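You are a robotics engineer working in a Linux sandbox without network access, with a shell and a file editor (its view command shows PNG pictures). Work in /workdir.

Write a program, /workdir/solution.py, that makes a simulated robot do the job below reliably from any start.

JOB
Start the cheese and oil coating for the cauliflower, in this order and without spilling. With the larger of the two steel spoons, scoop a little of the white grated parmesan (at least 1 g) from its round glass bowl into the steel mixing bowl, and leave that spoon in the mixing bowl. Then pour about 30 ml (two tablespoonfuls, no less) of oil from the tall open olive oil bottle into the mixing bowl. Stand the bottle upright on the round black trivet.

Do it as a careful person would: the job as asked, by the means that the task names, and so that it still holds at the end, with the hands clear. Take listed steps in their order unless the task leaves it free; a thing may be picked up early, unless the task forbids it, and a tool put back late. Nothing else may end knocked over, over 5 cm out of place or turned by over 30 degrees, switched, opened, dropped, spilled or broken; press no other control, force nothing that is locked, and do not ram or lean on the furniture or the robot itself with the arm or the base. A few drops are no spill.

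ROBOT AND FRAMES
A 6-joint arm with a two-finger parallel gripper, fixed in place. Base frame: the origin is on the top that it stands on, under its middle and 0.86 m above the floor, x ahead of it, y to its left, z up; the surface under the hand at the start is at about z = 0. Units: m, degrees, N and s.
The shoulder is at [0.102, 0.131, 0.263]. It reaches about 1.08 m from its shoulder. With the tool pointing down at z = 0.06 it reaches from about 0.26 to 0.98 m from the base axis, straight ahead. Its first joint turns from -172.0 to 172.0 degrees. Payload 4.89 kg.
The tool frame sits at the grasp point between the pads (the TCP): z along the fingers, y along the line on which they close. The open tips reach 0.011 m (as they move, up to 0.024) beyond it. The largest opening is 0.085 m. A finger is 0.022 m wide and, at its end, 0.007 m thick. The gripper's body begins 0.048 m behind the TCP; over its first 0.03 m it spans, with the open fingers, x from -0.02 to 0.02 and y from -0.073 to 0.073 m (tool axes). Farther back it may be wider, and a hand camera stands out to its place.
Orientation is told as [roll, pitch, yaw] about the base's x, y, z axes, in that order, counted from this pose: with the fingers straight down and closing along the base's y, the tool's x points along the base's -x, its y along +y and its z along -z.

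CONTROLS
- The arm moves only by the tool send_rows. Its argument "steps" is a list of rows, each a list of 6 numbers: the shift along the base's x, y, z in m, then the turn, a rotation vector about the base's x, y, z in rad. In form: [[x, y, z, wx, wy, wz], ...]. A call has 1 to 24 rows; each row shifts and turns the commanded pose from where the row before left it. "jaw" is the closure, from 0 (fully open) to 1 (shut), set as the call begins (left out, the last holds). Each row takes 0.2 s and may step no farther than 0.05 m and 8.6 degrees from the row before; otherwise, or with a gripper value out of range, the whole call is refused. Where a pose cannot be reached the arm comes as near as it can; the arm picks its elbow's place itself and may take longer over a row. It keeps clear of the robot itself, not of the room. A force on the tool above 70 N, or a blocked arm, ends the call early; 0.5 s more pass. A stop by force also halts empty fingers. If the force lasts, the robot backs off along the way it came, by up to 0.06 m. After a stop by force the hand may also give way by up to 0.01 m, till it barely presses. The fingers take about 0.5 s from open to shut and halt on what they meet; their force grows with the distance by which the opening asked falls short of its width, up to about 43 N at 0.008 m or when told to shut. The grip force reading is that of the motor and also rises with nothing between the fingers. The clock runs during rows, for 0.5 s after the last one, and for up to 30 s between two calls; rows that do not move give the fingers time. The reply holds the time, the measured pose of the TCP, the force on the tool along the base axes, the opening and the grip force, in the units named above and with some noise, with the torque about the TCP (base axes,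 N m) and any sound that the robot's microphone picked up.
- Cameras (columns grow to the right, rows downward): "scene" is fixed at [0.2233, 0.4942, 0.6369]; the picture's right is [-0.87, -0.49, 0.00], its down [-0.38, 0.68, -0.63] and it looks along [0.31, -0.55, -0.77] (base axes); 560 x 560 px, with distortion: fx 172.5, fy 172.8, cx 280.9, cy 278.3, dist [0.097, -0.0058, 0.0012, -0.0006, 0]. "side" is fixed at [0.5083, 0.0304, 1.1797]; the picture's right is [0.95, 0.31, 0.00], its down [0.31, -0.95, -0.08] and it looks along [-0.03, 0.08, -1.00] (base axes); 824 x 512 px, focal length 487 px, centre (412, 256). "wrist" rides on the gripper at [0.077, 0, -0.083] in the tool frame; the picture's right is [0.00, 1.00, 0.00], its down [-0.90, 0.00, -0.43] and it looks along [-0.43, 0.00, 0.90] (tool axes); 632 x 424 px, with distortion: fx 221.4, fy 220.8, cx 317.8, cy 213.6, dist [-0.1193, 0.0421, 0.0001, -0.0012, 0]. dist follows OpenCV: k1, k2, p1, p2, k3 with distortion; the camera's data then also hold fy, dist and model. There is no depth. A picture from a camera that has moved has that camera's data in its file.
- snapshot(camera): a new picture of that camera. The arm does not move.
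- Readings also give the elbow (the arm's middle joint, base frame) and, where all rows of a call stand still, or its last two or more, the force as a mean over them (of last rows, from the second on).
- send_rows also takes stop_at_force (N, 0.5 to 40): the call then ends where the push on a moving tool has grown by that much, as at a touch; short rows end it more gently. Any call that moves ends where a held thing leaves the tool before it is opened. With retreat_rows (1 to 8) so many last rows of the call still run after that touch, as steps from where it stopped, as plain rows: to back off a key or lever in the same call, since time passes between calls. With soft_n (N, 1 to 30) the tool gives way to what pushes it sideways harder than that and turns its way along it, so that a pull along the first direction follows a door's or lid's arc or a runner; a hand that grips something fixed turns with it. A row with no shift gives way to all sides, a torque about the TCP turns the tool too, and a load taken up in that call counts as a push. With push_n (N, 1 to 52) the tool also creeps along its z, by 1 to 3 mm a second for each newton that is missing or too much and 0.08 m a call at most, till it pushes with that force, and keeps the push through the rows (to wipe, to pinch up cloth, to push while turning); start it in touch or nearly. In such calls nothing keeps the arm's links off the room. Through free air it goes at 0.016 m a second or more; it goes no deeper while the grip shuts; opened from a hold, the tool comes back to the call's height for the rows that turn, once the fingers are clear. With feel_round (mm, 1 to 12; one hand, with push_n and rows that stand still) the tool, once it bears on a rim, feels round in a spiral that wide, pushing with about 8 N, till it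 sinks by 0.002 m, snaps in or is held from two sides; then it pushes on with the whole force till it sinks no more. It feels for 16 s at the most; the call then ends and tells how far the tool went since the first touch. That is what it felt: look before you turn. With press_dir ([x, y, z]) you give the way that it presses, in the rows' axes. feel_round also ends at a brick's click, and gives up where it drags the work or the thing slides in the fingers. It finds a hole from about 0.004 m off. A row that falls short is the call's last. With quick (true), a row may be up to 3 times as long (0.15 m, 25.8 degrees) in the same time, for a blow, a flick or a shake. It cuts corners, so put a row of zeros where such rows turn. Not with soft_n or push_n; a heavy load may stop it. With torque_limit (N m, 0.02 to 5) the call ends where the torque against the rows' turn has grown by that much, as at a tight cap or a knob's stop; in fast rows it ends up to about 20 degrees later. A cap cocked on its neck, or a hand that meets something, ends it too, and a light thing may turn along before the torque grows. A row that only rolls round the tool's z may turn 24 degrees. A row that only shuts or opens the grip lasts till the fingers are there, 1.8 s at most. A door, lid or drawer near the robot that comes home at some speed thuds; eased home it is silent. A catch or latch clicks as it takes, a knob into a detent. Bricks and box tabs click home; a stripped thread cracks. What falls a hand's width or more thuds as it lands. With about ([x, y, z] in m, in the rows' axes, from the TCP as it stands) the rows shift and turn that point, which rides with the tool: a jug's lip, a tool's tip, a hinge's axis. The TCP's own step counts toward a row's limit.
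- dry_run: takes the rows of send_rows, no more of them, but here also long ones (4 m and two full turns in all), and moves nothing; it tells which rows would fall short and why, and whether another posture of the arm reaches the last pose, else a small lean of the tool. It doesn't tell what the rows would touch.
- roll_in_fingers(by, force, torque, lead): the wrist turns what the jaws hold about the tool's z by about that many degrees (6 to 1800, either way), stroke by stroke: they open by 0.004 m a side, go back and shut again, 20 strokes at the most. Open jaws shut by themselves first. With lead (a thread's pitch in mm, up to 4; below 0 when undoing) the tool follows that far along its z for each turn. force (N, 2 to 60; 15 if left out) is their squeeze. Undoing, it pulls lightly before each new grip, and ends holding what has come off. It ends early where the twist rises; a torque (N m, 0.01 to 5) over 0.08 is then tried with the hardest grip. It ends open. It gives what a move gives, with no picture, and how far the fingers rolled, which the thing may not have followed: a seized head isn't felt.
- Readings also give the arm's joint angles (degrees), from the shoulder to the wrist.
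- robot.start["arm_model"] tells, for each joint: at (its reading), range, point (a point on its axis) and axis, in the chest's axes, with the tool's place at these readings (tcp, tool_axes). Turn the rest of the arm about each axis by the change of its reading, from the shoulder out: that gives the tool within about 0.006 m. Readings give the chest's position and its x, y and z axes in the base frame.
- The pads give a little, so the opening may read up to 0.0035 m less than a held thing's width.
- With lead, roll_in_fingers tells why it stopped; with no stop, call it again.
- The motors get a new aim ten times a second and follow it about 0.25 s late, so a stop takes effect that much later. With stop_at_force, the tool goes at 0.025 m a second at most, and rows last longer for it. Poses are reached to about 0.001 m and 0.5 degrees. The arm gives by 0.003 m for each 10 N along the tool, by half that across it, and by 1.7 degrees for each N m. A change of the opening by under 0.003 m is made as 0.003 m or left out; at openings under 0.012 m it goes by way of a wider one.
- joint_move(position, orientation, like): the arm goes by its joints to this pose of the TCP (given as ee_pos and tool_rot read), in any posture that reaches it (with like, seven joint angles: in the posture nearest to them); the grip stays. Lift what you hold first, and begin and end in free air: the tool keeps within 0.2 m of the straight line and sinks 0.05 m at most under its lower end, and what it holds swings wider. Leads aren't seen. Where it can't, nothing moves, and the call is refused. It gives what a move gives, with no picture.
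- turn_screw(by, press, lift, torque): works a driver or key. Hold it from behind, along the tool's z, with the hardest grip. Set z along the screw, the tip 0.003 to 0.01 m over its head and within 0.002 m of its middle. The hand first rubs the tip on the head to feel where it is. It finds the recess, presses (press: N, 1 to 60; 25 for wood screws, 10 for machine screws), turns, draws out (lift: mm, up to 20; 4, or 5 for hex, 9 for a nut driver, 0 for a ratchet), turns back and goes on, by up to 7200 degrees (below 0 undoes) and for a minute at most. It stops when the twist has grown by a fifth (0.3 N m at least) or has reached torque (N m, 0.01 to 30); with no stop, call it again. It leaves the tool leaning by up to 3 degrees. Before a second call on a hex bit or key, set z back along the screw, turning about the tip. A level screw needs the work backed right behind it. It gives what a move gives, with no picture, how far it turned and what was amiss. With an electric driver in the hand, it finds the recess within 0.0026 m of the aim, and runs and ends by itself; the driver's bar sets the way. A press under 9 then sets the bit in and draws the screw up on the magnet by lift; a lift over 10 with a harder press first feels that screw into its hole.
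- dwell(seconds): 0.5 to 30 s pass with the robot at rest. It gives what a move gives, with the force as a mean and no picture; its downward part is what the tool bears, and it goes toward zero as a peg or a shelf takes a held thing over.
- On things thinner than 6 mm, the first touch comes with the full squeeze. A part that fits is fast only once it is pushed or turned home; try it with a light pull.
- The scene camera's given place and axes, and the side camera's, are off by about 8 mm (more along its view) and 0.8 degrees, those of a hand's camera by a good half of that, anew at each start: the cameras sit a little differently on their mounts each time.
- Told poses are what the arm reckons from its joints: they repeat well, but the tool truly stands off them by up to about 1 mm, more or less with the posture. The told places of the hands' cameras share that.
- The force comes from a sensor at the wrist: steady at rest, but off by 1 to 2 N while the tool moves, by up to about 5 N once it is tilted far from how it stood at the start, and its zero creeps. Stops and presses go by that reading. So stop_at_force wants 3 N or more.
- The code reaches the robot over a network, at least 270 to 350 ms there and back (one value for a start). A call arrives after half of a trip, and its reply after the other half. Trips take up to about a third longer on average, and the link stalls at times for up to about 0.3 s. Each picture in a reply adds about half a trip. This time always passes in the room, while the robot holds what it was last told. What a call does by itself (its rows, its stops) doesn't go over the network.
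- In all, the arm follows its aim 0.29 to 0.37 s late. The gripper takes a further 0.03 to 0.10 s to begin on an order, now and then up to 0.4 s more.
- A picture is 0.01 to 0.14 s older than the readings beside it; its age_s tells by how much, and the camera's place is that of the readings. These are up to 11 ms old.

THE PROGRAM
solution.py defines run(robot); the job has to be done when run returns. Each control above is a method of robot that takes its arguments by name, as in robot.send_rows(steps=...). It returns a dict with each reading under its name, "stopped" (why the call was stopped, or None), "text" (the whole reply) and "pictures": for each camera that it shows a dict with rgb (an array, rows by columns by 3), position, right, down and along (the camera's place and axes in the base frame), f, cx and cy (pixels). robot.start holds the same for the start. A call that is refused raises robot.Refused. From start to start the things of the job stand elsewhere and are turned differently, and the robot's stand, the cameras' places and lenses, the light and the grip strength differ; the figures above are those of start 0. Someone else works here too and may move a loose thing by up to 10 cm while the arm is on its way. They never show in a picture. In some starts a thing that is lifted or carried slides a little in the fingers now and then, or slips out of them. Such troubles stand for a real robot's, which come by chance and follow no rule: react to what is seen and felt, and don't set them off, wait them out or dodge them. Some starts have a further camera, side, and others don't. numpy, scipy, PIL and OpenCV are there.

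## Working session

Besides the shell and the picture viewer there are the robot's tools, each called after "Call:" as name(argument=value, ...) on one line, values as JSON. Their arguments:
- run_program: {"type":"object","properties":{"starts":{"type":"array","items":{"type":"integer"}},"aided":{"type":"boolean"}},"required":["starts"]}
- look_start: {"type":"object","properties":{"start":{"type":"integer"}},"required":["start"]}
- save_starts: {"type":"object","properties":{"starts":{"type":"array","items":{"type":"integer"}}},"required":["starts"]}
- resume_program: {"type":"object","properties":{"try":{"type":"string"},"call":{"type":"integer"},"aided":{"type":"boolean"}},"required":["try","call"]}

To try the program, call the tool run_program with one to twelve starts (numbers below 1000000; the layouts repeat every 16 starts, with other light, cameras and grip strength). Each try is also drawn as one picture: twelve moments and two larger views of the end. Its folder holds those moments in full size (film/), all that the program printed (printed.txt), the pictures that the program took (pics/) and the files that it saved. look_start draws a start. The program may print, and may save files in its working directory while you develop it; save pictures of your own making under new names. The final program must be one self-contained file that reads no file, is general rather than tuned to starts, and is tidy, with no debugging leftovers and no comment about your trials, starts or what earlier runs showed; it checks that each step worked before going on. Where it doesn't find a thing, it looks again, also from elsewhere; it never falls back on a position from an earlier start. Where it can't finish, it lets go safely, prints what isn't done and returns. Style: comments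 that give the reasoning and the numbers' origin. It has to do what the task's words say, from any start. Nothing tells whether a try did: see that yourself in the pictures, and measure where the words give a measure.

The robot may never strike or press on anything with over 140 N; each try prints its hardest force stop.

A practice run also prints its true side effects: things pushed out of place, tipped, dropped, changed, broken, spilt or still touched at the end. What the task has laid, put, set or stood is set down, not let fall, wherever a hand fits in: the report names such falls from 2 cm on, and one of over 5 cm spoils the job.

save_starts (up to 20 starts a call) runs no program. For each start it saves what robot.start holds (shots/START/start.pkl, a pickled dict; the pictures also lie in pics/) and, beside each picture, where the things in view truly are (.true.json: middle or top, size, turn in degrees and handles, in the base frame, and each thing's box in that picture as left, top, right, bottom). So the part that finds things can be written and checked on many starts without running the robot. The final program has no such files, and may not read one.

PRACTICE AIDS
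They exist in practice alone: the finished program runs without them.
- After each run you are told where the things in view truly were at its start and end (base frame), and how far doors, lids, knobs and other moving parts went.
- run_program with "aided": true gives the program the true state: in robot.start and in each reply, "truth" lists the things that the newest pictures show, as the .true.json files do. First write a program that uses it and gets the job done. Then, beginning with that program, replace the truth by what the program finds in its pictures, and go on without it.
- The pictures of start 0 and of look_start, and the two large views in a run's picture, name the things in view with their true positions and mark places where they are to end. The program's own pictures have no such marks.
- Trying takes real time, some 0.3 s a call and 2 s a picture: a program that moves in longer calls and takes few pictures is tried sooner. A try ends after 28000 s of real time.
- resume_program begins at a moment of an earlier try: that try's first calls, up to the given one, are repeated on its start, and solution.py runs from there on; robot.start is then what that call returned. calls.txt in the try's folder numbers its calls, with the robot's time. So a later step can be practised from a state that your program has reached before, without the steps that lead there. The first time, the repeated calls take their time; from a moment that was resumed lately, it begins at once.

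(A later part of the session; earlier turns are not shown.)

```bash
cd /workdir/dev; cat p3_job.py
```

```text
# ---------------------------------------------------------------- moving and looking among the things

SEARCH = 0.13                                 # a thing may have been moved by 0.1 m since it was last seen
WORKSPACE = np.array([0.62, 0.0, 0.0]), 0.85  # middle and half side of a square over what the arm reaches
SIZES = {'mixing bowl': (BOWL_RADIUS, BOWL_HEIGHT), 'parmesan': (GLASS_RADIUS, GLASS_HEIGHT),
         'trivet': (TRIVET_RADIUS, TRIVET_HEIGHT), 'cauliflower': (CAULIFLOWER_RADIUS, CAULIFLOWER_HEIGHT),
         'bottle': (0.04, BOTTLE_HEIGHT), 'spoon': (SPOON_TIP[0], SPOON_TIP[2])}
ROBOT_FOOT = [(0.02, 0.0, 0.19, 0.11), (0.06, 0.0, 0.1, 0.36)]      # its plate and its column
ROOMY = 0.08                                  # a gap beyond this is worth no detour
inverse = np.linalg.inv


class Worker:
    """The arm with its camera, what it holds, and where each thing was last seen."""

    def __init__(self, robot):
        self.robot, self.arm = robot, Arm(robot)
        self.mount, self.places = np.eye(4), {}
        self.load, self.grip = None, np.eye(4)            # the held thing, and the tool's pose in its frame
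        self.view = View(robot.start['pictures']['wrist'], self.mount, self.arm.tool, self.blocking())
        self.overview, self.spoon_guesses = [self.view], []

    def place(self, name):
        return flat(self.places[name][:3, 3])

    def held(self):
        return self.arm.tool @ inverse(self.grip)

    def blocking(self):
        return hand_parts(self.arm.gap) + [apply(inverse(self.grip), part) for part in HIDES.get(self.load, [])]

    def look(self, at_load=False):
        picture = self.robot.snapshot(camera='wrist')['pictures']['wrist']
        self.view = View(picture, self.mount, self.arm.tool, hand_parts(self.arm.gap) if at_load else self.blocking())
        return self.view

    def posts(self, without):
        """Upright cylinders round the robot's foot and all that stands taller than the clutter."""
        posts = list(ROBOT_FOOT)
        for name in set(self.places) - {self.load, *without}:
            if name == 'spoon':
                posts += [(x, y, radius, z + radius) for x, y, z, radius in carried(self.places[name], WRAPS[name])]
            elif SIZES[name][1] > CLUTTER:
                posts.append((*self.place(name)[:2], *SIZES[name]))
        return posts

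    def room(self, path, without=(), floor=CLUTTER):
        """The least gap that arm, hand and load keep along a path; -1 if it is out of reach."""
        balls = [hand_balls(self.arm.gap)] + ([carried(inverse(self.grip), WRAPS[self.load])] if self.load else [])
        angles = [joints_for(T, self.arm.posture) for T in path]
        if any(q is None for q in angles) or np.abs(np.diff(angles, axis=0)).max(initial=0) > 90:
            return -1.0
        balls = [np.vstack([links(q)[1], carried(T, np.vstack(balls))]) for T, q in zip(path, angles)]
        return clearance(np.vstack(balls), self.posts(without), floor)

    def route(self, goal):
        """The lowest way to the goal that is as roomy as its ends, else the roomiest; and its least gap."""
        start, routes = self.arm.aim, []
        wanted = min(self.room([start]), self.room([goal]), ROOMY) - 0.005
        for height, inward in ((0, 0), (0.2, 0), (0.28, 0), (0.36, 0), (0.44, 0), (0.3, 0.12), (0.44, 0.12)):
            up, over = (shifted(T, max(height - T[2, 3], 0) * UP - inward * flat(T[:3, 3])) for T in (start, goal))
            path = line(start, up)[1:] + swing(up, over, self.arm.posture)[1:] + line(over, goal)[1:]
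            routes.append((path, self.room(path)))
            if routes[-1][1] > max(wanted, 0):
                return routes[-1]
        return best_of(routes)

    def travel(self, goal):
        path, gap = self.route(goal)
        if gap < min(self.room([self.arm.aim]) - 0.005, 0) or gap == -1:
            raise Trouble('there is no clear way for the arm')
        self.arm.go(path, speed=0.15 if self.load else 0.22)

    def choose(self, options, path_of, cost=lambda option: 0, **rules):
        """The option whose path has most room, less its cost; 100 degrees of joint travel cost 0.01 m."""
        merits = []
        for option in options:
            path = path_of(option)
            gap = self.room(path, **rules)
            if gap > 0:
                travel = np.abs(joints_for(path[0], self.arm.posture) - self.arm.joints).max()
                merits.append((option, min(gap, 0.035) - 1e-4 * travel - cost(option)))
        if not merits:
            raise Trouble('no pose of the arm has room for the next move')
        return best_of(merits)[0]

    def survey(self, radius=0.62, height=0.46):
        """Sweep the camera over the table, its wide side along the radius, and find everything roughly."""
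        if self.arm.posture == FLIPPED or self.load:
            raise Trouble('a survey needs a free hand')
        azimuths = np.linspace(-66, 66, 7) * (1 if azimuth_of(self.arm.tool[:3, 3]) < 0 else -1)
        self.arm.go([shifted(self.arm.aim, (height - self.arm.aim[2, 3]) * UP)])
        self.overview = [self.look()]
        for azimuth in azimuths:
            self.travel(pose(radius * heading(azimuth) + height * UP, fingers_down(azimuth + 90, -10)))
            self.overview.append(self.look())
        calibrate(self.overview, self.mount)
        for name in ('mixing bowl', 'parmesan', 'trivet', 'bottle'):
            self.places[name] = FINDERS[name][0](self.overview, *WORKSPACE)[0]
        self.places['cauliflower'] = find_cauliflower(self.overview, self.place('parmesan'), 0.3)[0]
        self.spoon_guesses = [T for T, _ in lying_spoons(self.overview, *WORKSPACE)[:3]]
        self.places['spoon'] = self.spoon_guesses[0]

    def vantage(self, name, attitudes, near, tried):
        """A new tool pose from which the thing and its surroundings show past hand and load.

        Of those, sharp views count, and nearness to the pose that the work will start from.
        """
        radius, height = SIZES[name]
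        centre = self.place(name) + height * UP
        patch = centre + np.vstack([size * heading(np.arange(0, 360, 24)) for size in (radius / 2, radius, radius + 0.04)])
        ticks = np.linspace(-0.3, 0.3, 11)
        eyes = box(ticks, ticks, (0.2, 0.26, 0.32))
        stands = np.array([pose(centre + eye - axes @ CAMERA, axes) for axes in attitudes for eye in eyes])
        in_tool = np.einsum('nji,nmj->nmi', stands[:, :3, :3], patch - stands[:, None, :3, 3])
        free = self.view.free_of([apply(self.view.tool, part) for part in self.blocking()])
        shown = read(free, self.view.pixels(apply(self.view.tool, in_tool))).mean(1)
        sharpness = np.tile(eyes[:, 2] / (eyes * eyes).sum(1), len(attitudes))      # 5 at best
        aligned = np.einsum('nij,ij->n', stands[:, :3, :3], near[:3, :3])           # 3 when alike, -1 when opposed
        merit = shown + 0.04 * sharpness + 0.03 * aligned - 0.5 * np.linalg.norm(stands[:, :3, 3] - near[:3, 3], axis=1)
        for T in stands[np.argsort(-merit)[:len(stands) // 4]]:
            if all(apart(T, other)[0] > 0.1 for other in tried) and self.room([T]) > 0.03 and self.route(T)[1] > -0.02:
                return T
        raise Trouble(f'there is no place to see the {name} from')

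    def locate(self, name, attitudes, near, looks=4):
        """Find a thing again close up, right before it is worked on. One that has moved gets a second look."""
        finder, least = FINDERS[name]
        tried = []
        for _ in range(looks):
            self.travel(self.vantage(name, attitudes, near, tried))
            found, score = finder([self.look()], self.place(name), SEARCH + 0.04 * len(tried))
            if score < least:
                tried.append(self.arm.aim)
                continue
            moved = np.linalg.norm(flat(found[:3, 3]) - self.place(name))
            self.places[name] = found
            if moved < 0.03:
                return
        raise Trouble(f'the {name} was not found')

    def level_attitudes(self):
        """Tool axes that keep the load level, all round."""
        return [turn(UP, azimuth) @ self.grip[:3, :3] for azimuth in range(0, 360, 15)]

    def take(self, name, grip, least, most):
        """Shut the fingers and check by their opening that the thing is between them."""
        self.arm.grip(0)
        if not least < self.arm.gap < most:
            raise Trouble(f'the fingers shut to {1000 * self.arm.gap:.0f} mm, which is not the {name}')
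        self.load, self.grip = name, grip

    def let_go(self, opening):
        self.places[self.load], self.load = self.held(), None
        self.arm.grip(opening)


# ---------------------------------------------------------------- the cheese

# The spoon balances about 0.01 m ahead of its middle. The pads take the handle just behind the
# middle, where it is 8 mm wide and arches 10 mm over the table, their tips 1.5 mm over the table.
SPOON_HOLD, SPOON_OPENING = -0.012, 0.032
SPOON_GRIP = pose(SPOON_HOLD * X + 0.0023 * UP - TIP_REACH * fingers_down(180, -4)[:, 2], fingers_down(180, -4))
# The tip's paths: m ahead of the bowl's middle, m over the table, and the spoon's pitch in degrees.
# Scooping enters steeply to clear the rim, sweeps 3 mm over the glass floor and levels up the far wall.
SCOOP = [(0.0, 0.1, 20), (-0.015, 0.06, 55), (-0.015, 0.03, 55), (-0.008, 0.012, 52), (0.006, 0.009, 42),
         (0.02, 0.011, 32), (0.031, 0.021, 24), (0.036, 0.036, 17), (0.036, 0.052, 8), (0.03, 0.066, 0), (0.03, 0.1, 0)]
# Grated cheese clings at 45 degrees, so it is tipped to 70 with the tip well under the rim.
DUMP = [(0.025, 0.125, 0), (0.02, 0.1, 0), (0.015, 0.07, 25), (-0.015, 0.055, 70)]
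# The spoon rests at 45 degrees with its handle on the rim; it is let go just above that.
LEAVE = [DUMP[-1], (0.0, 0.03, 55), (0.008, 0.009, 50)]
SPOONFUL = 0.3


def spoon_path(worker, bowl, azimuth, keys):
    keys = np.array(keys)
    marks = np.linspace(0, len(keys) - 1, 3 * len(keys) - 2)
    rows = np.column_stack([np.interp(marks, np.arange(len(keys)), column) for column in keys.T])
    return [spoon_at(worker.place(bowl), azimuth, *row) @ worker.grip for row in rows]


def gauge_spoon(worker):
    """Measure how the spoon sits in the pads: it can slide along them and pitch between them."""
    view = worker.look(at_load=True)
    spoon, score = fit_spoon([view], worker.held(), [0.003, 0.001, 0.002, 0.5, 3, 0], on_spoon(SPOON_HOLD))
    worker.grip = inverse(spoon) @ worker.arm.tool
    return cheese_on(view, spoon)


def pick_spoon(worker):
    arm = worker.arm
    arm.grip(SPOON_OPENING)
    attitudes = [fingers_down(azimuth, lean) for azimuth in range(0, 360, 20) for lean in (-15, 0, 15)]
    for guess in worker.spoon_guesses:
        worker.places['spoon'] = guess
        try:
            worker.locate('spoon', attitudes, shifted(guess @ SPOON_GRIP, 0.1 * UP), looks=3)
            break
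        except Trouble:
            continue
    else:
        raise Trouble('the large spoon was not found')
    calibrate(worker.overview + [worker.view], worker.mount)

    def descent(twist):
        """The last joint has a gap in its range; the closing fingers turn the spoon by a few degrees."""
        grasp = worker.places['spoon'] @ pose(SPOON_HOLD * (X - heading(twist)), turn(UP, twist)) @ SPOON_GRIP
        return line(shifted(grasp, 0.085 * UP), grasp)

    twist = worker.choose((0, 6, -6, 12, -12), descent, lambda twist: abs(twist) / 100, without=['spoon'], floor=-1)
    worker.travel(descent(twist)[0])
    spoon, score = fit_spoon([worker.look()], worker.places['spoon'], [0.003, 0.003, 0, 2, 0, 0])
    worker.places['spoon'] = spoon
    path = descent(twist)
    arm.go(path[:-1], speed=0.1)
    arm.follow(path[-1:], speed=0.025, stop_at_force=8)
    worker.take('spoon', SPOON_GRIP, 0.003, 0.014)
    arm.go([shifted(arm.aim, 0.1 * UP)], speed=0.08)
    return gauge_spoon(worker)


def scoop(worker):
    def plan():
        azimuth = worker.choose(range(0, 360, 15), lambda azimuth: spoon_path(worker, 'parmesan', azimuth, SCOOP), floor=-1)
        return spoon_path(worker, 'parmesan', azimuth, SCOOP)

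    worker.locate('parmesan', worker.level_attitudes(), plan()[0])
    gauge_spoon(worker)
    path = plan()
    worker.travel(path[0])
    worker.arm.go(path[:7], speed=0.1)
    worker.arm.go(path[7:], speed=0.04, spin=13)
    return gauge_spoon(worker)


def leave_in_bowl(worker):
    def in_the_way(azimuth):
        """The handle will stand out 0.125 m, as high as the wrist that needs 0.45 m behind the bottle."""
        return max(0.47 - np.linalg.norm(worker.place('mixing bowl') - 0.125 * heading(azimuth) - worker.place('bottle')), 0)

    def plan():
        return worker.choose(range(0, 360, 15), lambda azimuth: spoon_path(worker, 'mixing bowl', azimuth, DUMP + LEAVE),
                             in_the_way, without=['mixing bowl'], floor=-1)

    arm = worker.arm
    worker.locate('mixing bowl', worker.level_attitudes(), spoon_path(worker, 'mixing bowl', plan(), DUMP)[0])
    gauge_spoon(worker)
    azimuth = plan()
    path = spoon_path(worker, 'mixing bowl', azimuth, DUMP)
    worker.travel(path[0])
    worker.look()
    arm.go(path, speed=0.08, spin=25)
    gauge_spoon(worker)
    arm.send([shifted(path[-1], by * UP) for by in (0.012, 0, 0.012, 0, 0.012, 0)])
    gauge_spoon(worker)
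    arm.go(spoon_path(worker, 'mixing bowl', azimuth, LEAVE), speed=0.04, spin=20)
    worker.look()
    worker.let_go(SPOON_OPENING)
    arm.go([shifted(arm.aim, 0.02 * UP - 0.06 * arm.aim[:3, 2])], speed=0.08)
    attitudes = [fingers_down(azimuth, lean) for azimuth in range(0, 360, 20) for lean in (-15, 0, 15)]
    worker.locate('mixing bowl', attitudes, arm.aim)


def add_cheese(worker):
    pick_spoon(worker)
    scoop(worker)
    leave_in_bowl(worker)


# ---------------------------------------------------------------- the oil

# The pads take the bottle at its middle of mass, so that it does not twist in them. With the
# fingers dipped, the wrist clears the mixing bowl and the camera sees the oil over the label.
GRIP_HEIGHT = 0.12
FOOT_HEIGHT = 0.135                           # while pouring: the lower knuckle then clears the clutter
WANTED, LEAST = 34.5, 32.0                    # ml: 30, and a margin for the measure's error


def find_oil(worker):
    """Views from the left, the middle and the right give the bottle's pose, its labels and the oil's level."""
    views = []
    radial = azimuth_of(worker.place('bottle') - SHOULDER)
    for aside in (40, -40, 0):
        def stand(option):
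            share, distance = option
            axes = fingers_level(radial + share * aside, 50 - CAMERA_LEAN)
            sight = cos(50) * heading(radial + share * aside) - sin(50) * UP
            return pose(worker.place('bottle') + 0.1 * UP - distance * sight - axes @ CAMERA, axes)
        stands = [stand((share, distance)) for share in (1, 0.75, 0.5) for distance in (0.43, 0.5)]
        T = next((T for T in stands if worker.room([T]) > 0.03), None)
        if T is not None:
            worker.travel(T)
            views.append(worker.look())
    bottle, score = find_bottle(views, worker.place('bottle'), SEARCH)
    bottle = worker.places['bottle'] = facing_label(views, bottle)
    return oil_level([(view, bottle) for view in views], 0.09, 0.195)[0]


def gauge_bottle(worker):
    """Measure how the bottle sits in the pads: it can slide along them and pitch between them."""
    view = worker.look(at_load=True)
    bottle, score = fit_bottle([view], worker.held(), [0.002, 0.001, 0.003, 0, 1, 0], worker.grip[:3, 3])
    worker.grip = inverse(bottle) @ worker.arm.tool
    return view, bottle


def take_bottle(worker):
    """Returns the turn that leads from the held bottle's frame, x away from the hand, to its labels' frame."""
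    arm = worker.arm

    def grip_for(option):
        return pose(GRIP_HEIGHT * UP - option[2] * X, fingers_level(0, option[3]))

    def approach(option):
        grasp = worker.places['bottle'] @ pose(np.zeros(3), turn(UP, option[0] + option[1])) @ grip_for(option)
        back = -flat(grasp[:3, 2])
        return line(shifted(grasp, 0.03 * UP + 0.085 * back), grasp) + [shifted(grasp, 0.02 * UP),
                                                                       shifted(grasp, 0.11 * UP + 0.03 * back)]

    # At the edge of its reach the hand stops short of the bottle's axis, comes in askew (the closing
    # pads then turn the bottle square) or gives up its dip. A face without a label shows the oil best.
    options = [(face, askew, short, dip) for face in (0, 90, 180, 270) for askew in range(-28, 29, 7)
               for short, dip in ((0, 10), (0.012, 10), (0.012, 0))]
    option = worker.choose(options, approach, without=['bottle'],
                           cost=lambda o: 0.006 * (o[0] == 180) + 0.003 * (o[0] == 0) + abs(o[1]) / 700 + o[2] - o[3] / 500)
    worker.travel(approach(option)[0])
    worker.places['bottle'], score = fit_bottle([worker.look()], worker.places['bottle'], [0.002, 0.002, 0, 1, 0, 0])
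    *path, raised, lifted = approach(option)
    arm.go(path, speed=0.06)
    worker.take('bottle', grip_for(option), 0.055, 0.066)
    gauge_bottle(worker)
    arm.go([raised], speed=0.03)
    gauge_bottle(worker)
    arm.go([lifted], speed=0.08)
    gauge_bottle(worker)
    return pose(np.zeros(3), turn(UP, -option[0]))


def tilting(worker, way, tilts):
    """Tool poses that roll the bottle about its foot's height, the mouth staying over the bowl.

    The stream carries on a little, so the mouth stays 10 mm short of the middle.
    """
    azimuth, side = way
    turns = [turn(UP, azimuth) @ turn(X, side * tilt) for tilt in tilts]
    return [pose(worker.place('mixing bowl') + FOOT_HEIGHT * UP - (BOTTLE_HEIGHT + 0.01) * flat(axes[:, 2]), axes)
            @ worker.grip for axes in turns]


def pour(worker, level, labels):
    arm, oil = worker.arm, Oil()

    def plan():
        radial = azimuth_of(worker.place('mixing bowl') - SHOULDER)
        return worker.choose([(radial + by, side) for by in range(-80, 81, 10) for side in (-1, 1)],
                             lambda way: tilting(worker, way, range(0, 91, 10)),
                             lambda way: 1.5e-4 * abs(way[0] - radial), floor=0)

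    def gauge(lowest, highest):
        arm.bearing(1.0)
        view, bottle = gauge_bottle(worker)
        return oil.volume(oil_level([(view, bottle @ labels)], lowest, highest)[0])

    worker.locate('mixing bowl', worker.level_attitudes(), tilting(worker, plan(), [0])[0])
    way = plan()
    worker.travel(tilting(worker, way, [0])[0])
    full = volume = gauge(level - 0.004, level + 0.004)
    for _ in range(5):
        missing = WANTED - (full - volume)
        portion = min(missing, 22)
        tilt = oil.tilt_for(volume, 75 + 2 * portion)
        arm.go(tilting(worker, way, np.linspace(0, tilt - 6, 10)), speed=0.15, spin=25)
        worker.look(at_load=True)
        arm.send(tilting(worker, way, tilt - np.array([4.5, 3, 1.5, 0.5, 0, 0])))
        began = arm.reply['time']
        reached = np.degrees(np.arccos(worker.held()[2, 2]))
        seconds, gone = oil.run_out(volume, reached)
        end = began + np.interp(portion, gone, seconds) - 1.2
        while end - arm.reply['time'] > 2.0:
            arm.bearing()
        still = max(0, round((end - arm.reply['time']) / 0.2))
        arm.send([arm.aim] * still + tilting(worker, way, tilt - np.array([2, 6, 11, 15])))
        arm.go(tilting(worker, way, np.linspace(tilt - 15, 0, 10)), speed=0.15, spin=25)
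        volume = gauge(oil.level(volume - 2.2 * portion - 3), oil.level(volume + 3))
        print(f'{full - volume:.1f} ml of oil poured', tilt, reached, portion, end - began)
        if full - volume >= LEAST:
            return


def set_on_trivet(worker):
    arm = worker.arm

    def descent(azimuth):
        down = pose(worker.place('trivet') + TRIVET_HEIGHT * UP, turn(UP, azimuth)) @ worker.grip
        return line(shifted(down, 0.08 * UP), down) + [shifted(down, 0.03 * UP - 0.085 * heading(azimuth))]

    def plan():
        radial = azimuth_of(worker.place('trivet') - SHOULDER)
        return descent(worker.choose(radial + np.arange(-60, 61, 10), descent, floor=-1))

    worker.locate('trivet', worker.level_attitudes(), plan()[0])
    gauge_bottle(worker)
    path = plan()
    worker.travel(path[0])
    arm.go([shifted(path[-2], 0.012 * UP)], speed=0.08)
    arm.follow([shifted(path[-2], -0.008 * UP)], speed=0.012, stop_at_force=5)
    worker.let_go(FULL_OPENING)
    arm.go(path[-1:], speed=0.06)
    worker.look()
    worker.locate('trivet', [fingers_level(azimuth_of(arm.aim[:3, 2]), dip) for dip in (10, 25, 40)], arm.aim)


def add_oil(worker):
    arm = worker.arm
    arm.grip(FULL_OPENING)
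    radial = azimuth_of(worker.place('bottle') - SHOULDER)
    worker.travel(pose(0.55 * heading(radial) + 0.45 * UP, fingers_down(radial)))
    arm.change_posture(pose(0.62 * heading(radial) + 0.47 * UP, fingers_level(radial, 20)), FLIPPED)
    level = find_oil(worker)
    labels = take_bottle(worker)
    pour(worker, level, labels)
    set_on_trivet(worker)


def run(robot):
    worker = Worker(robot)
    try:
        worker.survey()
        add_cheese(worker)
        add_oil(worker)
    except Trouble as trouble:
        print('Not done:', trouble)
```

```bash
cd /workdir/dev; cat wrap.py mock.py lib.py t17.py; ls ../runs
```

```text
# ---- DEV WRAPPER
import builtins, pickle, sys as _sys, time as _time, warnings, traceback as _tb
warnings.filterwarnings('ignore')
np.set_printoptions(precision=4, suppress=True, linewidth=200)
_L = open('log.txt', 'w'); _T0 = _time.time()
def log(*a): builtins.print(*a, file=_L, flush=True)
def print(*a): log('PRINT', *a); builtins.print(*a)
def _who():
    f = _sys._getframe(2); names = []
    while f: names.append(f.f_code.co_name); f = f.f_back
    return [n for n in names if n not in ('g', 'look', 'send', 'follow', 'go', 'w', 'run', '<module>')][:2]
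_NAMES = {'mixing bowl': 'small mixing bowl', 'parmesan': 'parmesan bowl', 'trivet': 'trivet', 'bottle': 'olive oil bottle', 'spoon': 'spoon', 'cauliflower': 'cauliflower'}
class _Proxy:
    def __init__(s, r): s._r = r; s.start = r.start; s.Refused = r.Refused; s.n = 0; s.last = r.start; s.truth = {}; s._t(r.start); pickle.dump(dict(r.start, last={a: b for a, b in r.start.items() if a not in ('pictures', 'truth')}), open('v000_start.pkl', 'wb'))
    def _t(s, rep):
        for t in rep.get('truth', []):
            o = s.truth.get(t['name'])
            if o and t['name'] in ('small mixing bowl', 'parmesan bowl', 'trivet', 'cauliflower') and np.linalg.norm(np.subtract(o['centre'], t['centre'])) > 0.002: log('   !!MOVED', t['name'], o['centre'], t['centre'])
            s.truth[t['name']] = t
    def __getattr__(s, name):
        f = getattr(s._r, name)
        def g(**k):
            s.n += 1; who = _who()
            try: rep = f(**k)
            except s._r.Refused as e:
                log('#%d %s REFUSED %s' % (s.n, name, e)); raise
            s._t(rep)
            if name == 'snapshot':
                d = dict(rep); d['last'] = {a: b for a, b in s.last.items() if a not in ('pictures', 'truth')}
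                d['state'] = dict(mount=WORKER.mount.copy(), load=WORKER.load, grip=WORKER.grip.copy(), places=dict(WORKER.places))
                pickle.dump(d, open('v%03d_%s.pkl' % (s.n, '-'.join(who)), 'wb')); log('#%d snap %s' % (s.n, who))
            elif 'ee_pos' in rep:
                s.last = rep
                log('#%d %s %s%s t=%.1f real=%d p=%s q=%s F=%s gap=%s %s %s' % (s.n, who[0], name[:5], len(k['steps']) if 'steps' in k else '', rep['time'], _time.time() - _T0, rep['ee_pos'], [int(x) for x in rep['joint angles']], rep.get('mean force', rep['force']), rep['finger_gap'], rep['stopped'] or '', rep.get('sound', '')))
            return rep
        return g
def _vs(name, T):
    t = PROXY.truth.get(_NAMES[name])
    if not t: return str(T[:3, 3])
    c = apply(T, np.array([0, 0, t['size'][2] / 2]))
    e = Rotation.from_matrix(T[:3, :3]).as_euler('ZYX', degrees=True)
    return '%s err=%s yaw %.1f/%s pitch,roll %.1f,%.1f/%s' % (T[:3, 3], np.round(1000 * (c - t['centre']), 1), e[0], t.get('yaw'), e[1], e[2], t.get('tilt'))
_depth = [0]
def _spy(f, name, label):
    def w(*a, **k):
        t = _time.process_time(); _depth[0] += 1
        try: r = f(*a, **k)
        finally: _depth[0] -= 1
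        if _depth[0] == 0:
            if name is None: log('   ', label, r)
            else:
                for T, sc in (r[:3] if isinstance(r, list) else [r]): log('   ', label, '%.2f' % sc, _vs(name, T), 'cpu %.1f' % (_time.process_time() - t))
        return r
    return w
for _n in list(FINDERS): FINDERS[_n] = (_spy(FINDERS[_n][0], _n, 'find ' + _n), FINDERS[_n][1])
for _f, _n in (('fit_spoon', 'spoon'), ('fit_bottle', 'bottle'), ('find_bottle', 'bottle'), ('lying_spoons', 'spoon'), ('leaning_spoon', 'spoon'), ('find_cauliflower', 'cauliflower'), ('oil_level', None), ('cheese_on', None), ('cheese_in', None), ('calibrate', None), ('rim_score', None)):
    if _f in globals(): globals()[_f] = _spy(globals()[_f], _n, _f)
_init, _choose = Worker.__init__, Worker.choose
def _init2(s, robot):
    global WORKER
    WORKER = s; _init(s, robot)
def _choose2(s, options, path_of, *a, **r):
    o = _choose(s, options, path_of, *a, **r); log('    choose', o, 'room %.3f' % s.room(path_of(o), **{k: v for k, v in r.items() if k != 'cost'})); return o
Worker.__init__, Worker.choose = _init2, _choose2
_run = run
def run(robot):
    global PROXY
    PROXY = _Proxy(robot)
    try: _run(PROXY)
    except Exception: log(_tb.format_exc()); raise
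    log('mount', WORKER.mount[:3, 3] * 1000)
"""kinematic mock: tests planning only"""
from lib import *
import traceback
exec(open('/workdir/dev/p3_job.py').read())
LAY=pickle.load(open('/workdir/dev/layouts.pkl','rb'))
PIC=pickle.load(open(sorted(glob.glob(DIRS[0]+'/v*survey.pkl'))[0],'rb'))['pictures']['wrist']
NAMES={'mixing bowl':'small mixing bowl','parmesan':'parmesan bowl','trivet':'trivet','bottle':'olive oil bottle','spoon':'spoon','cauliflower':'cauliflower'}
class Mock:
    class Refused(Exception): pass
    def __init__(s):
        s.T=pose([.5128,-.004,.3993],TOOL_AT_ZERO); s.post=USUAL; s.gap=.085; s.t=0; s.n=0; s.minroom=(9,''); s.start=s.rep(); s.start['pictures']=s.snapshot()['pictures']
    def rep(s):
        q=joints_for(s.T,s.post)
        if q is None: print('   NOIK at end',s.T[:3,3]); q=s.q
        s.q=q
        return dict(ee_pos=s.T[:3,3].tolist(),tool_rot=Rotation.from_matrix(s.T[:3,:3]@TOOL_AT_ZERO.T).as_euler('xyz',degrees=True).tolist(),finger_gap=s.gap,stopped=None,time=s.t,**{'joint angles':np.insert(q,2,0),'mean force':[0,0,0]})
    def send_rows(s,steps,jaw=None,**k):
        assert 1<=len(steps)<=24,len(steps)
        if jaw is not None: s.gap=(1-jaw)*.085 if jaw<1 else (.008 if s.post==USUAL else .061)
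        for r in steps:
            r=np.array(r); assert np.linalg.norm(r[:3])<=.05 and np.degrees(np.linalg.norm(r[3:]))<=8.6,r
            s.T=pose(s.T[:3,3]+r[:3],Rotation.from_rotvec(r[3:]).as_matrix()@s.T[:3,:3])
            if joints_for(s.T,s.post) is None: print('   noik',s.T[:3,3])
        s.t+=.2*len(steps)+.9; s.n+=1
        return s.rep()
    def dwell(s,seconds): s.t+=seconds+.8; return s.rep()
    def joint_move(s,position,orientation,like):
        s.T=pose(position,Rotation.from_euler('xyz',orientation,degrees=True).as_matrix()@TOOL_AT_ZERO); s.post=USUAL if like[5]>0 else FLIPPED; s.t+=5; return s.rep()
    def snapshot(s,camera=None):
        R=s.T[:3,:3]; p=dict(PIC); a=CAMERA_LEAN; s.t+=.6
        p.update(position=apply(s.T,CAMERA),right=R@Y,down=R@[-cos(a),0,-sin(a)],along=R@[-sin(a),0,cos(a)])
        return {'pictures':{'wrist':p}}
def setup(L,rng=None):
    global calibrate,find_cauliflower,lying_spoons,fit_spoon,fit_bottle,find_bottle,facing_label,oil_level,cheese_on,TR,LEVEL
    TR={n:standing(L[m]['centre'],L[m].get('yaw',0)) for n,m in NAMES.items()}
    if rng is not None:
        for _ in range(100):
            n=rng.choice(list(NAMES)[:5]); P=shifted(TR[n],rng.uniform(.04,.1)*heading(rng.uniform(0,360)))
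            if all(np.linalg.norm(P[:3,3]-TR[o][:3,3])>SIZES[n][0]+SIZES[o][0]+.01 for o in TR if o!=n) and np.linalg.norm(P[:3,3])>.24+SIZES[n][0]: TR[n]=P; print('  moved',n,P[:2,3]); break
    calibrate=lambda v,m:500
    for n in FINDERS: FINDERS[n]=((lambda n:lambda v,c,h:(TR[n],1.))(n),FINDERS[n][1])
    find_bottle=FINDERS['bottle'][0]
    find_cauliflower=lambda v,c,h:(TR['cauliflower'],1); lying_spoons=lambda v,c,h:[(TR['spoon'],1)]
    fit_spoon=fit_bottle=lambda v,s,*a,**k:(s,1.); facing_label=lambda v,b:b; cheese_on=lambda v,s:.5
    oil_level=lambda s,lo,hi:((lo+hi)/2,1)
_choose,_travel,_vant=Worker.choose,Worker.travel,Worker.vantage
OUT=[]
def choose(s,options,path_of,cost=lambda o:0,**r):
    o=_choose(s,options,path_of,cost,**r); OUT.append('%s%s:%d'%(sys._getframe(2).f_code.co_name[:5],(np.round(o).astype(int) if np.size(o)<3 else o),1000*s.room(path_of(o),**r))); return o
def travel(s,g):
    p,gap=s.route(g)
    if gap<.02: OUT.append('T(%s)%d'%(sys._getframe(1).f_code.co_name[:7],1000*gap))
    _travel(s,g)
def vant(s,name,att,near,tried):
    T=_vant(s,name,att,near,tried); OUT.append('v%s%d/%d'%(name[0],*(np.array(apart(T,near))*[100,1]))); return T
Worker.choose,Worker.travel,Worker.vantage=choose,travel,vant
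_print=print
if __name__=='__main__':
    seed=int(sys.argv[1]) if len(sys.argv)>1 else None
    rng=None if seed is None else np.random.default_rng(seed)
    for k,L in enumerate(LAY):
        setup(L,rng); m=Mock(); OUT.clear(); t0=time.time()
        def print(*a):
            if 'ml of oil' not in str(a[0]): _print(*a)
        try: run(m)
        except Exception: traceback.print_exc(); break
        _print(100+k,'t=%d n=%d cpu=%d'%(m.t,m.n,time.time()-t0),' '.join(OUT),flush=True)
import pickle,glob,sys,time,warnings,os
warnings.filterwarnings('ignore')
exec(open('/workdir/dev/p1_arm.py').read()+open('/workdir/dev/p2_vis.py').read())
np.set_printoptions(precision=4, suppress=True, linewidth=200)
sys.path.insert(0,'/workdir/dev'); from mos import mosaic
def tool_of(r): return pose(r['ee_pos'],Rotation.from_euler('xyz', r['tool_rot'], degrees=True).as_matrix() @ TOOL_AT_ZERO)
def load(f,mount,extra=()):
    d=pickle.load(open(f,'rb')); r=d['last']
    v=View(d['pictures']['wrist'],mount,tool_of(r),hand_parts(r['finger_gap'])+list(extra)); v.truth={t['name']:t for t in d.get('truth',[])}; v.file=f; v.last=r
    return v
def views(d,tag,mount): return [load(f,mount) for f in sorted(glob.glob(d+'/v*_'+tag+'.pkl'))]
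def truth(vs):
    t={}
    for v in vs: t.update(v.truth)
    return t
DIRS=sorted(glob.glob('/workdir/runs/01[23]_start*'))
def mount_of(d):
    f=d+'/mount.npy'
    if not os.path.exists(f):
        m=np.eye(4); calibrate(views(d,'survey',m),m); np.save(f,m)
    return np.load(f)
def bgr(v): return v.rgb[:,:,::-1].astype(np.uint8).copy()
def show(ims,cols,sc=1,names=None): cv2.imwrite('/workdir/pics/m.png',mosaic(ims,cols,sc,names))
def dots(im,px,col=(0,0,255),sc=1):
    for p in px.reshape(-1,2): cv2.circle(im,(int((p[0]+.5)*sc*16-8),int((p[1]+.5)*sc*16-8)),12,col,-1,cv2.LINE_AA,4)
    return im
def loadv(f,at_load=True,mount=None):
    d=pickle.load(open(f,'rb')); st=d.get('state'); r=d['last']
    if st is None: st=dict(mount=np.eye(4),load=None,grip=np.eye(4),places={})
    extra=[] if at_load or not st['load'] else [apply(np.linalg.inv(st['grip']),p) for p in HIDES[st['load']]]
    v=load(f,st['mount'] if mount is None else mount,extra); v.state=st; v.held=v.tool@np.linalg.inv(st['grip']); return v
def files(pat): return sorted(glob.glob('/workdir/runs/'+pat))
def crop(v,x0,x1,y0,y1,sc,marks=()):
    im=cv2.resize(bgr(v)[y0:y1,x0:x1],None,fx=sc,fy=sc,interpolation=cv2.INTER_CUBIC)
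    for px,col in marks: dots(im,px-[x0,y0],col,sc)
    return im
def tag(f): return f.split('/')[-2][-8:]+'/'+f.split('/')[-1][:-4][:22]
from lib import *
exec(open('p3_job.py').read())
def mk(v,sig,chroma):
    L=np.log(v.rgb+10); ch=[v.grey]+([chroma*(L[...,0]-L[...,2])] if chroma else [])
    v.S=[cv2.merge([cv2.Sobel(blur(c,sig*(1 if i==0 else 1.3)),cv2.CV_32F,*o,scale=sig/.7/8) for o in ((1,0),(0,1))]) for i,c in enumerate(ch)]
def em(view,outline):
    ends = view.pixels(outline); middle, along = ends.mean(-2), ends[..., 1, :] - ends[..., 0, :]
    along /= np.linalg.norm(along, axis=-1, keepdims=True) + 1e-6
    A=Lw=0
    for S in view.S:
        s=read(S,middle); A=A+(s[...,0]*along[...,1]-s[...,1]*along[...,0])**2; Lw=Lw+((s*along).sum(-1))**2
    return (np.sqrt(A)-np.sqrt(Lw))/(np.sqrt(A+Lw)+2*FAINT)
OUT=strokes(np.vstack([SPOON_EDGE[8:],SPOON_EDGE[-2:7:-1]*[1,-1,1]]),.002)
SL=np.arange(-.02,.0201,.0005); PI=np.arange(-20,20.1,.5)
ims=[]
for f in files('014_start1*/v*gauge_spoon*.pkl'):
    v=loadv(f); t=v.truth['spoon']; nom=v.tool@inverse(SPOON_GRIP); out=tag(f)+' tilt %d'%t['tilt']; row=[]
    piv=pose(on_spoon(SPOON_HOLD),np.eye(3))
    for sig,ch in ((.7,0),(1.2,0),(1.2,2)):
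        mk(v,sig,ch); best=None
        maps=[]
        for y in np.arange(-.002,.0021,.0005):
            rows=np.array([[s,y,0,0,p,0] for p in PI for s in SL]); P=nom@piv@poses_of(rows)@inverse(piv)
            sc=em(v,placed(P,OUT)).mean(-1); maps.append(sc.reshape(len(PI),-1))
            if best is None or sc.max()>best[0]: best=(sc.max(),rows[sc.argmax()],P[sc.argmax()])
        e=Rotation.from_matrix(best[2][:3,:3]).as_euler('ZYX',degrees=True)
        out+=' | %.2f s%5.1f y%4.1f p%5.1f abs%5.1f err%s'%(best[0],best[1][0]*1e3,best[1][1]*1e3,best[1][4],e[1],np.round(1e3*(apply(best[2],np.array([0,0,.009]))-t['centre'])).astype(int))
        row.append(cv2.cvtColor((np.clip(np.max(maps,0)/.6,0,1)*255).astype(np.uint8),cv2.COLOR_GRAY2BGR))
    print(out)
    c=crop(v,240,400,0,220,1.55,[(v.pixels(apply(best[2],OUT[:,0])),(0,0,255))]); ims.append(np.vstack([c,cv2.resize(np.hstack(row),(c.shape[1],90))]))
show(ims,6,1)
002_start0
003_start0
004_start0
005_start0
005_start4
005_start5
005_start6
006_start0
007_start0
008_start0
009_start0
010_start0
010_start16
010_start32
011_start0
011_start16
011_start32
011_start48
011_start64
011_start80
012_start100
012_start101
012_start102
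012_start103
012_start104
012_start105
012_start106
012_start107
013_start108
013_start109
013_start110
013_start111
013_start112
013_start113
013_start114
013_start115
014_start116
014_start119
014_start122
014_start131
```

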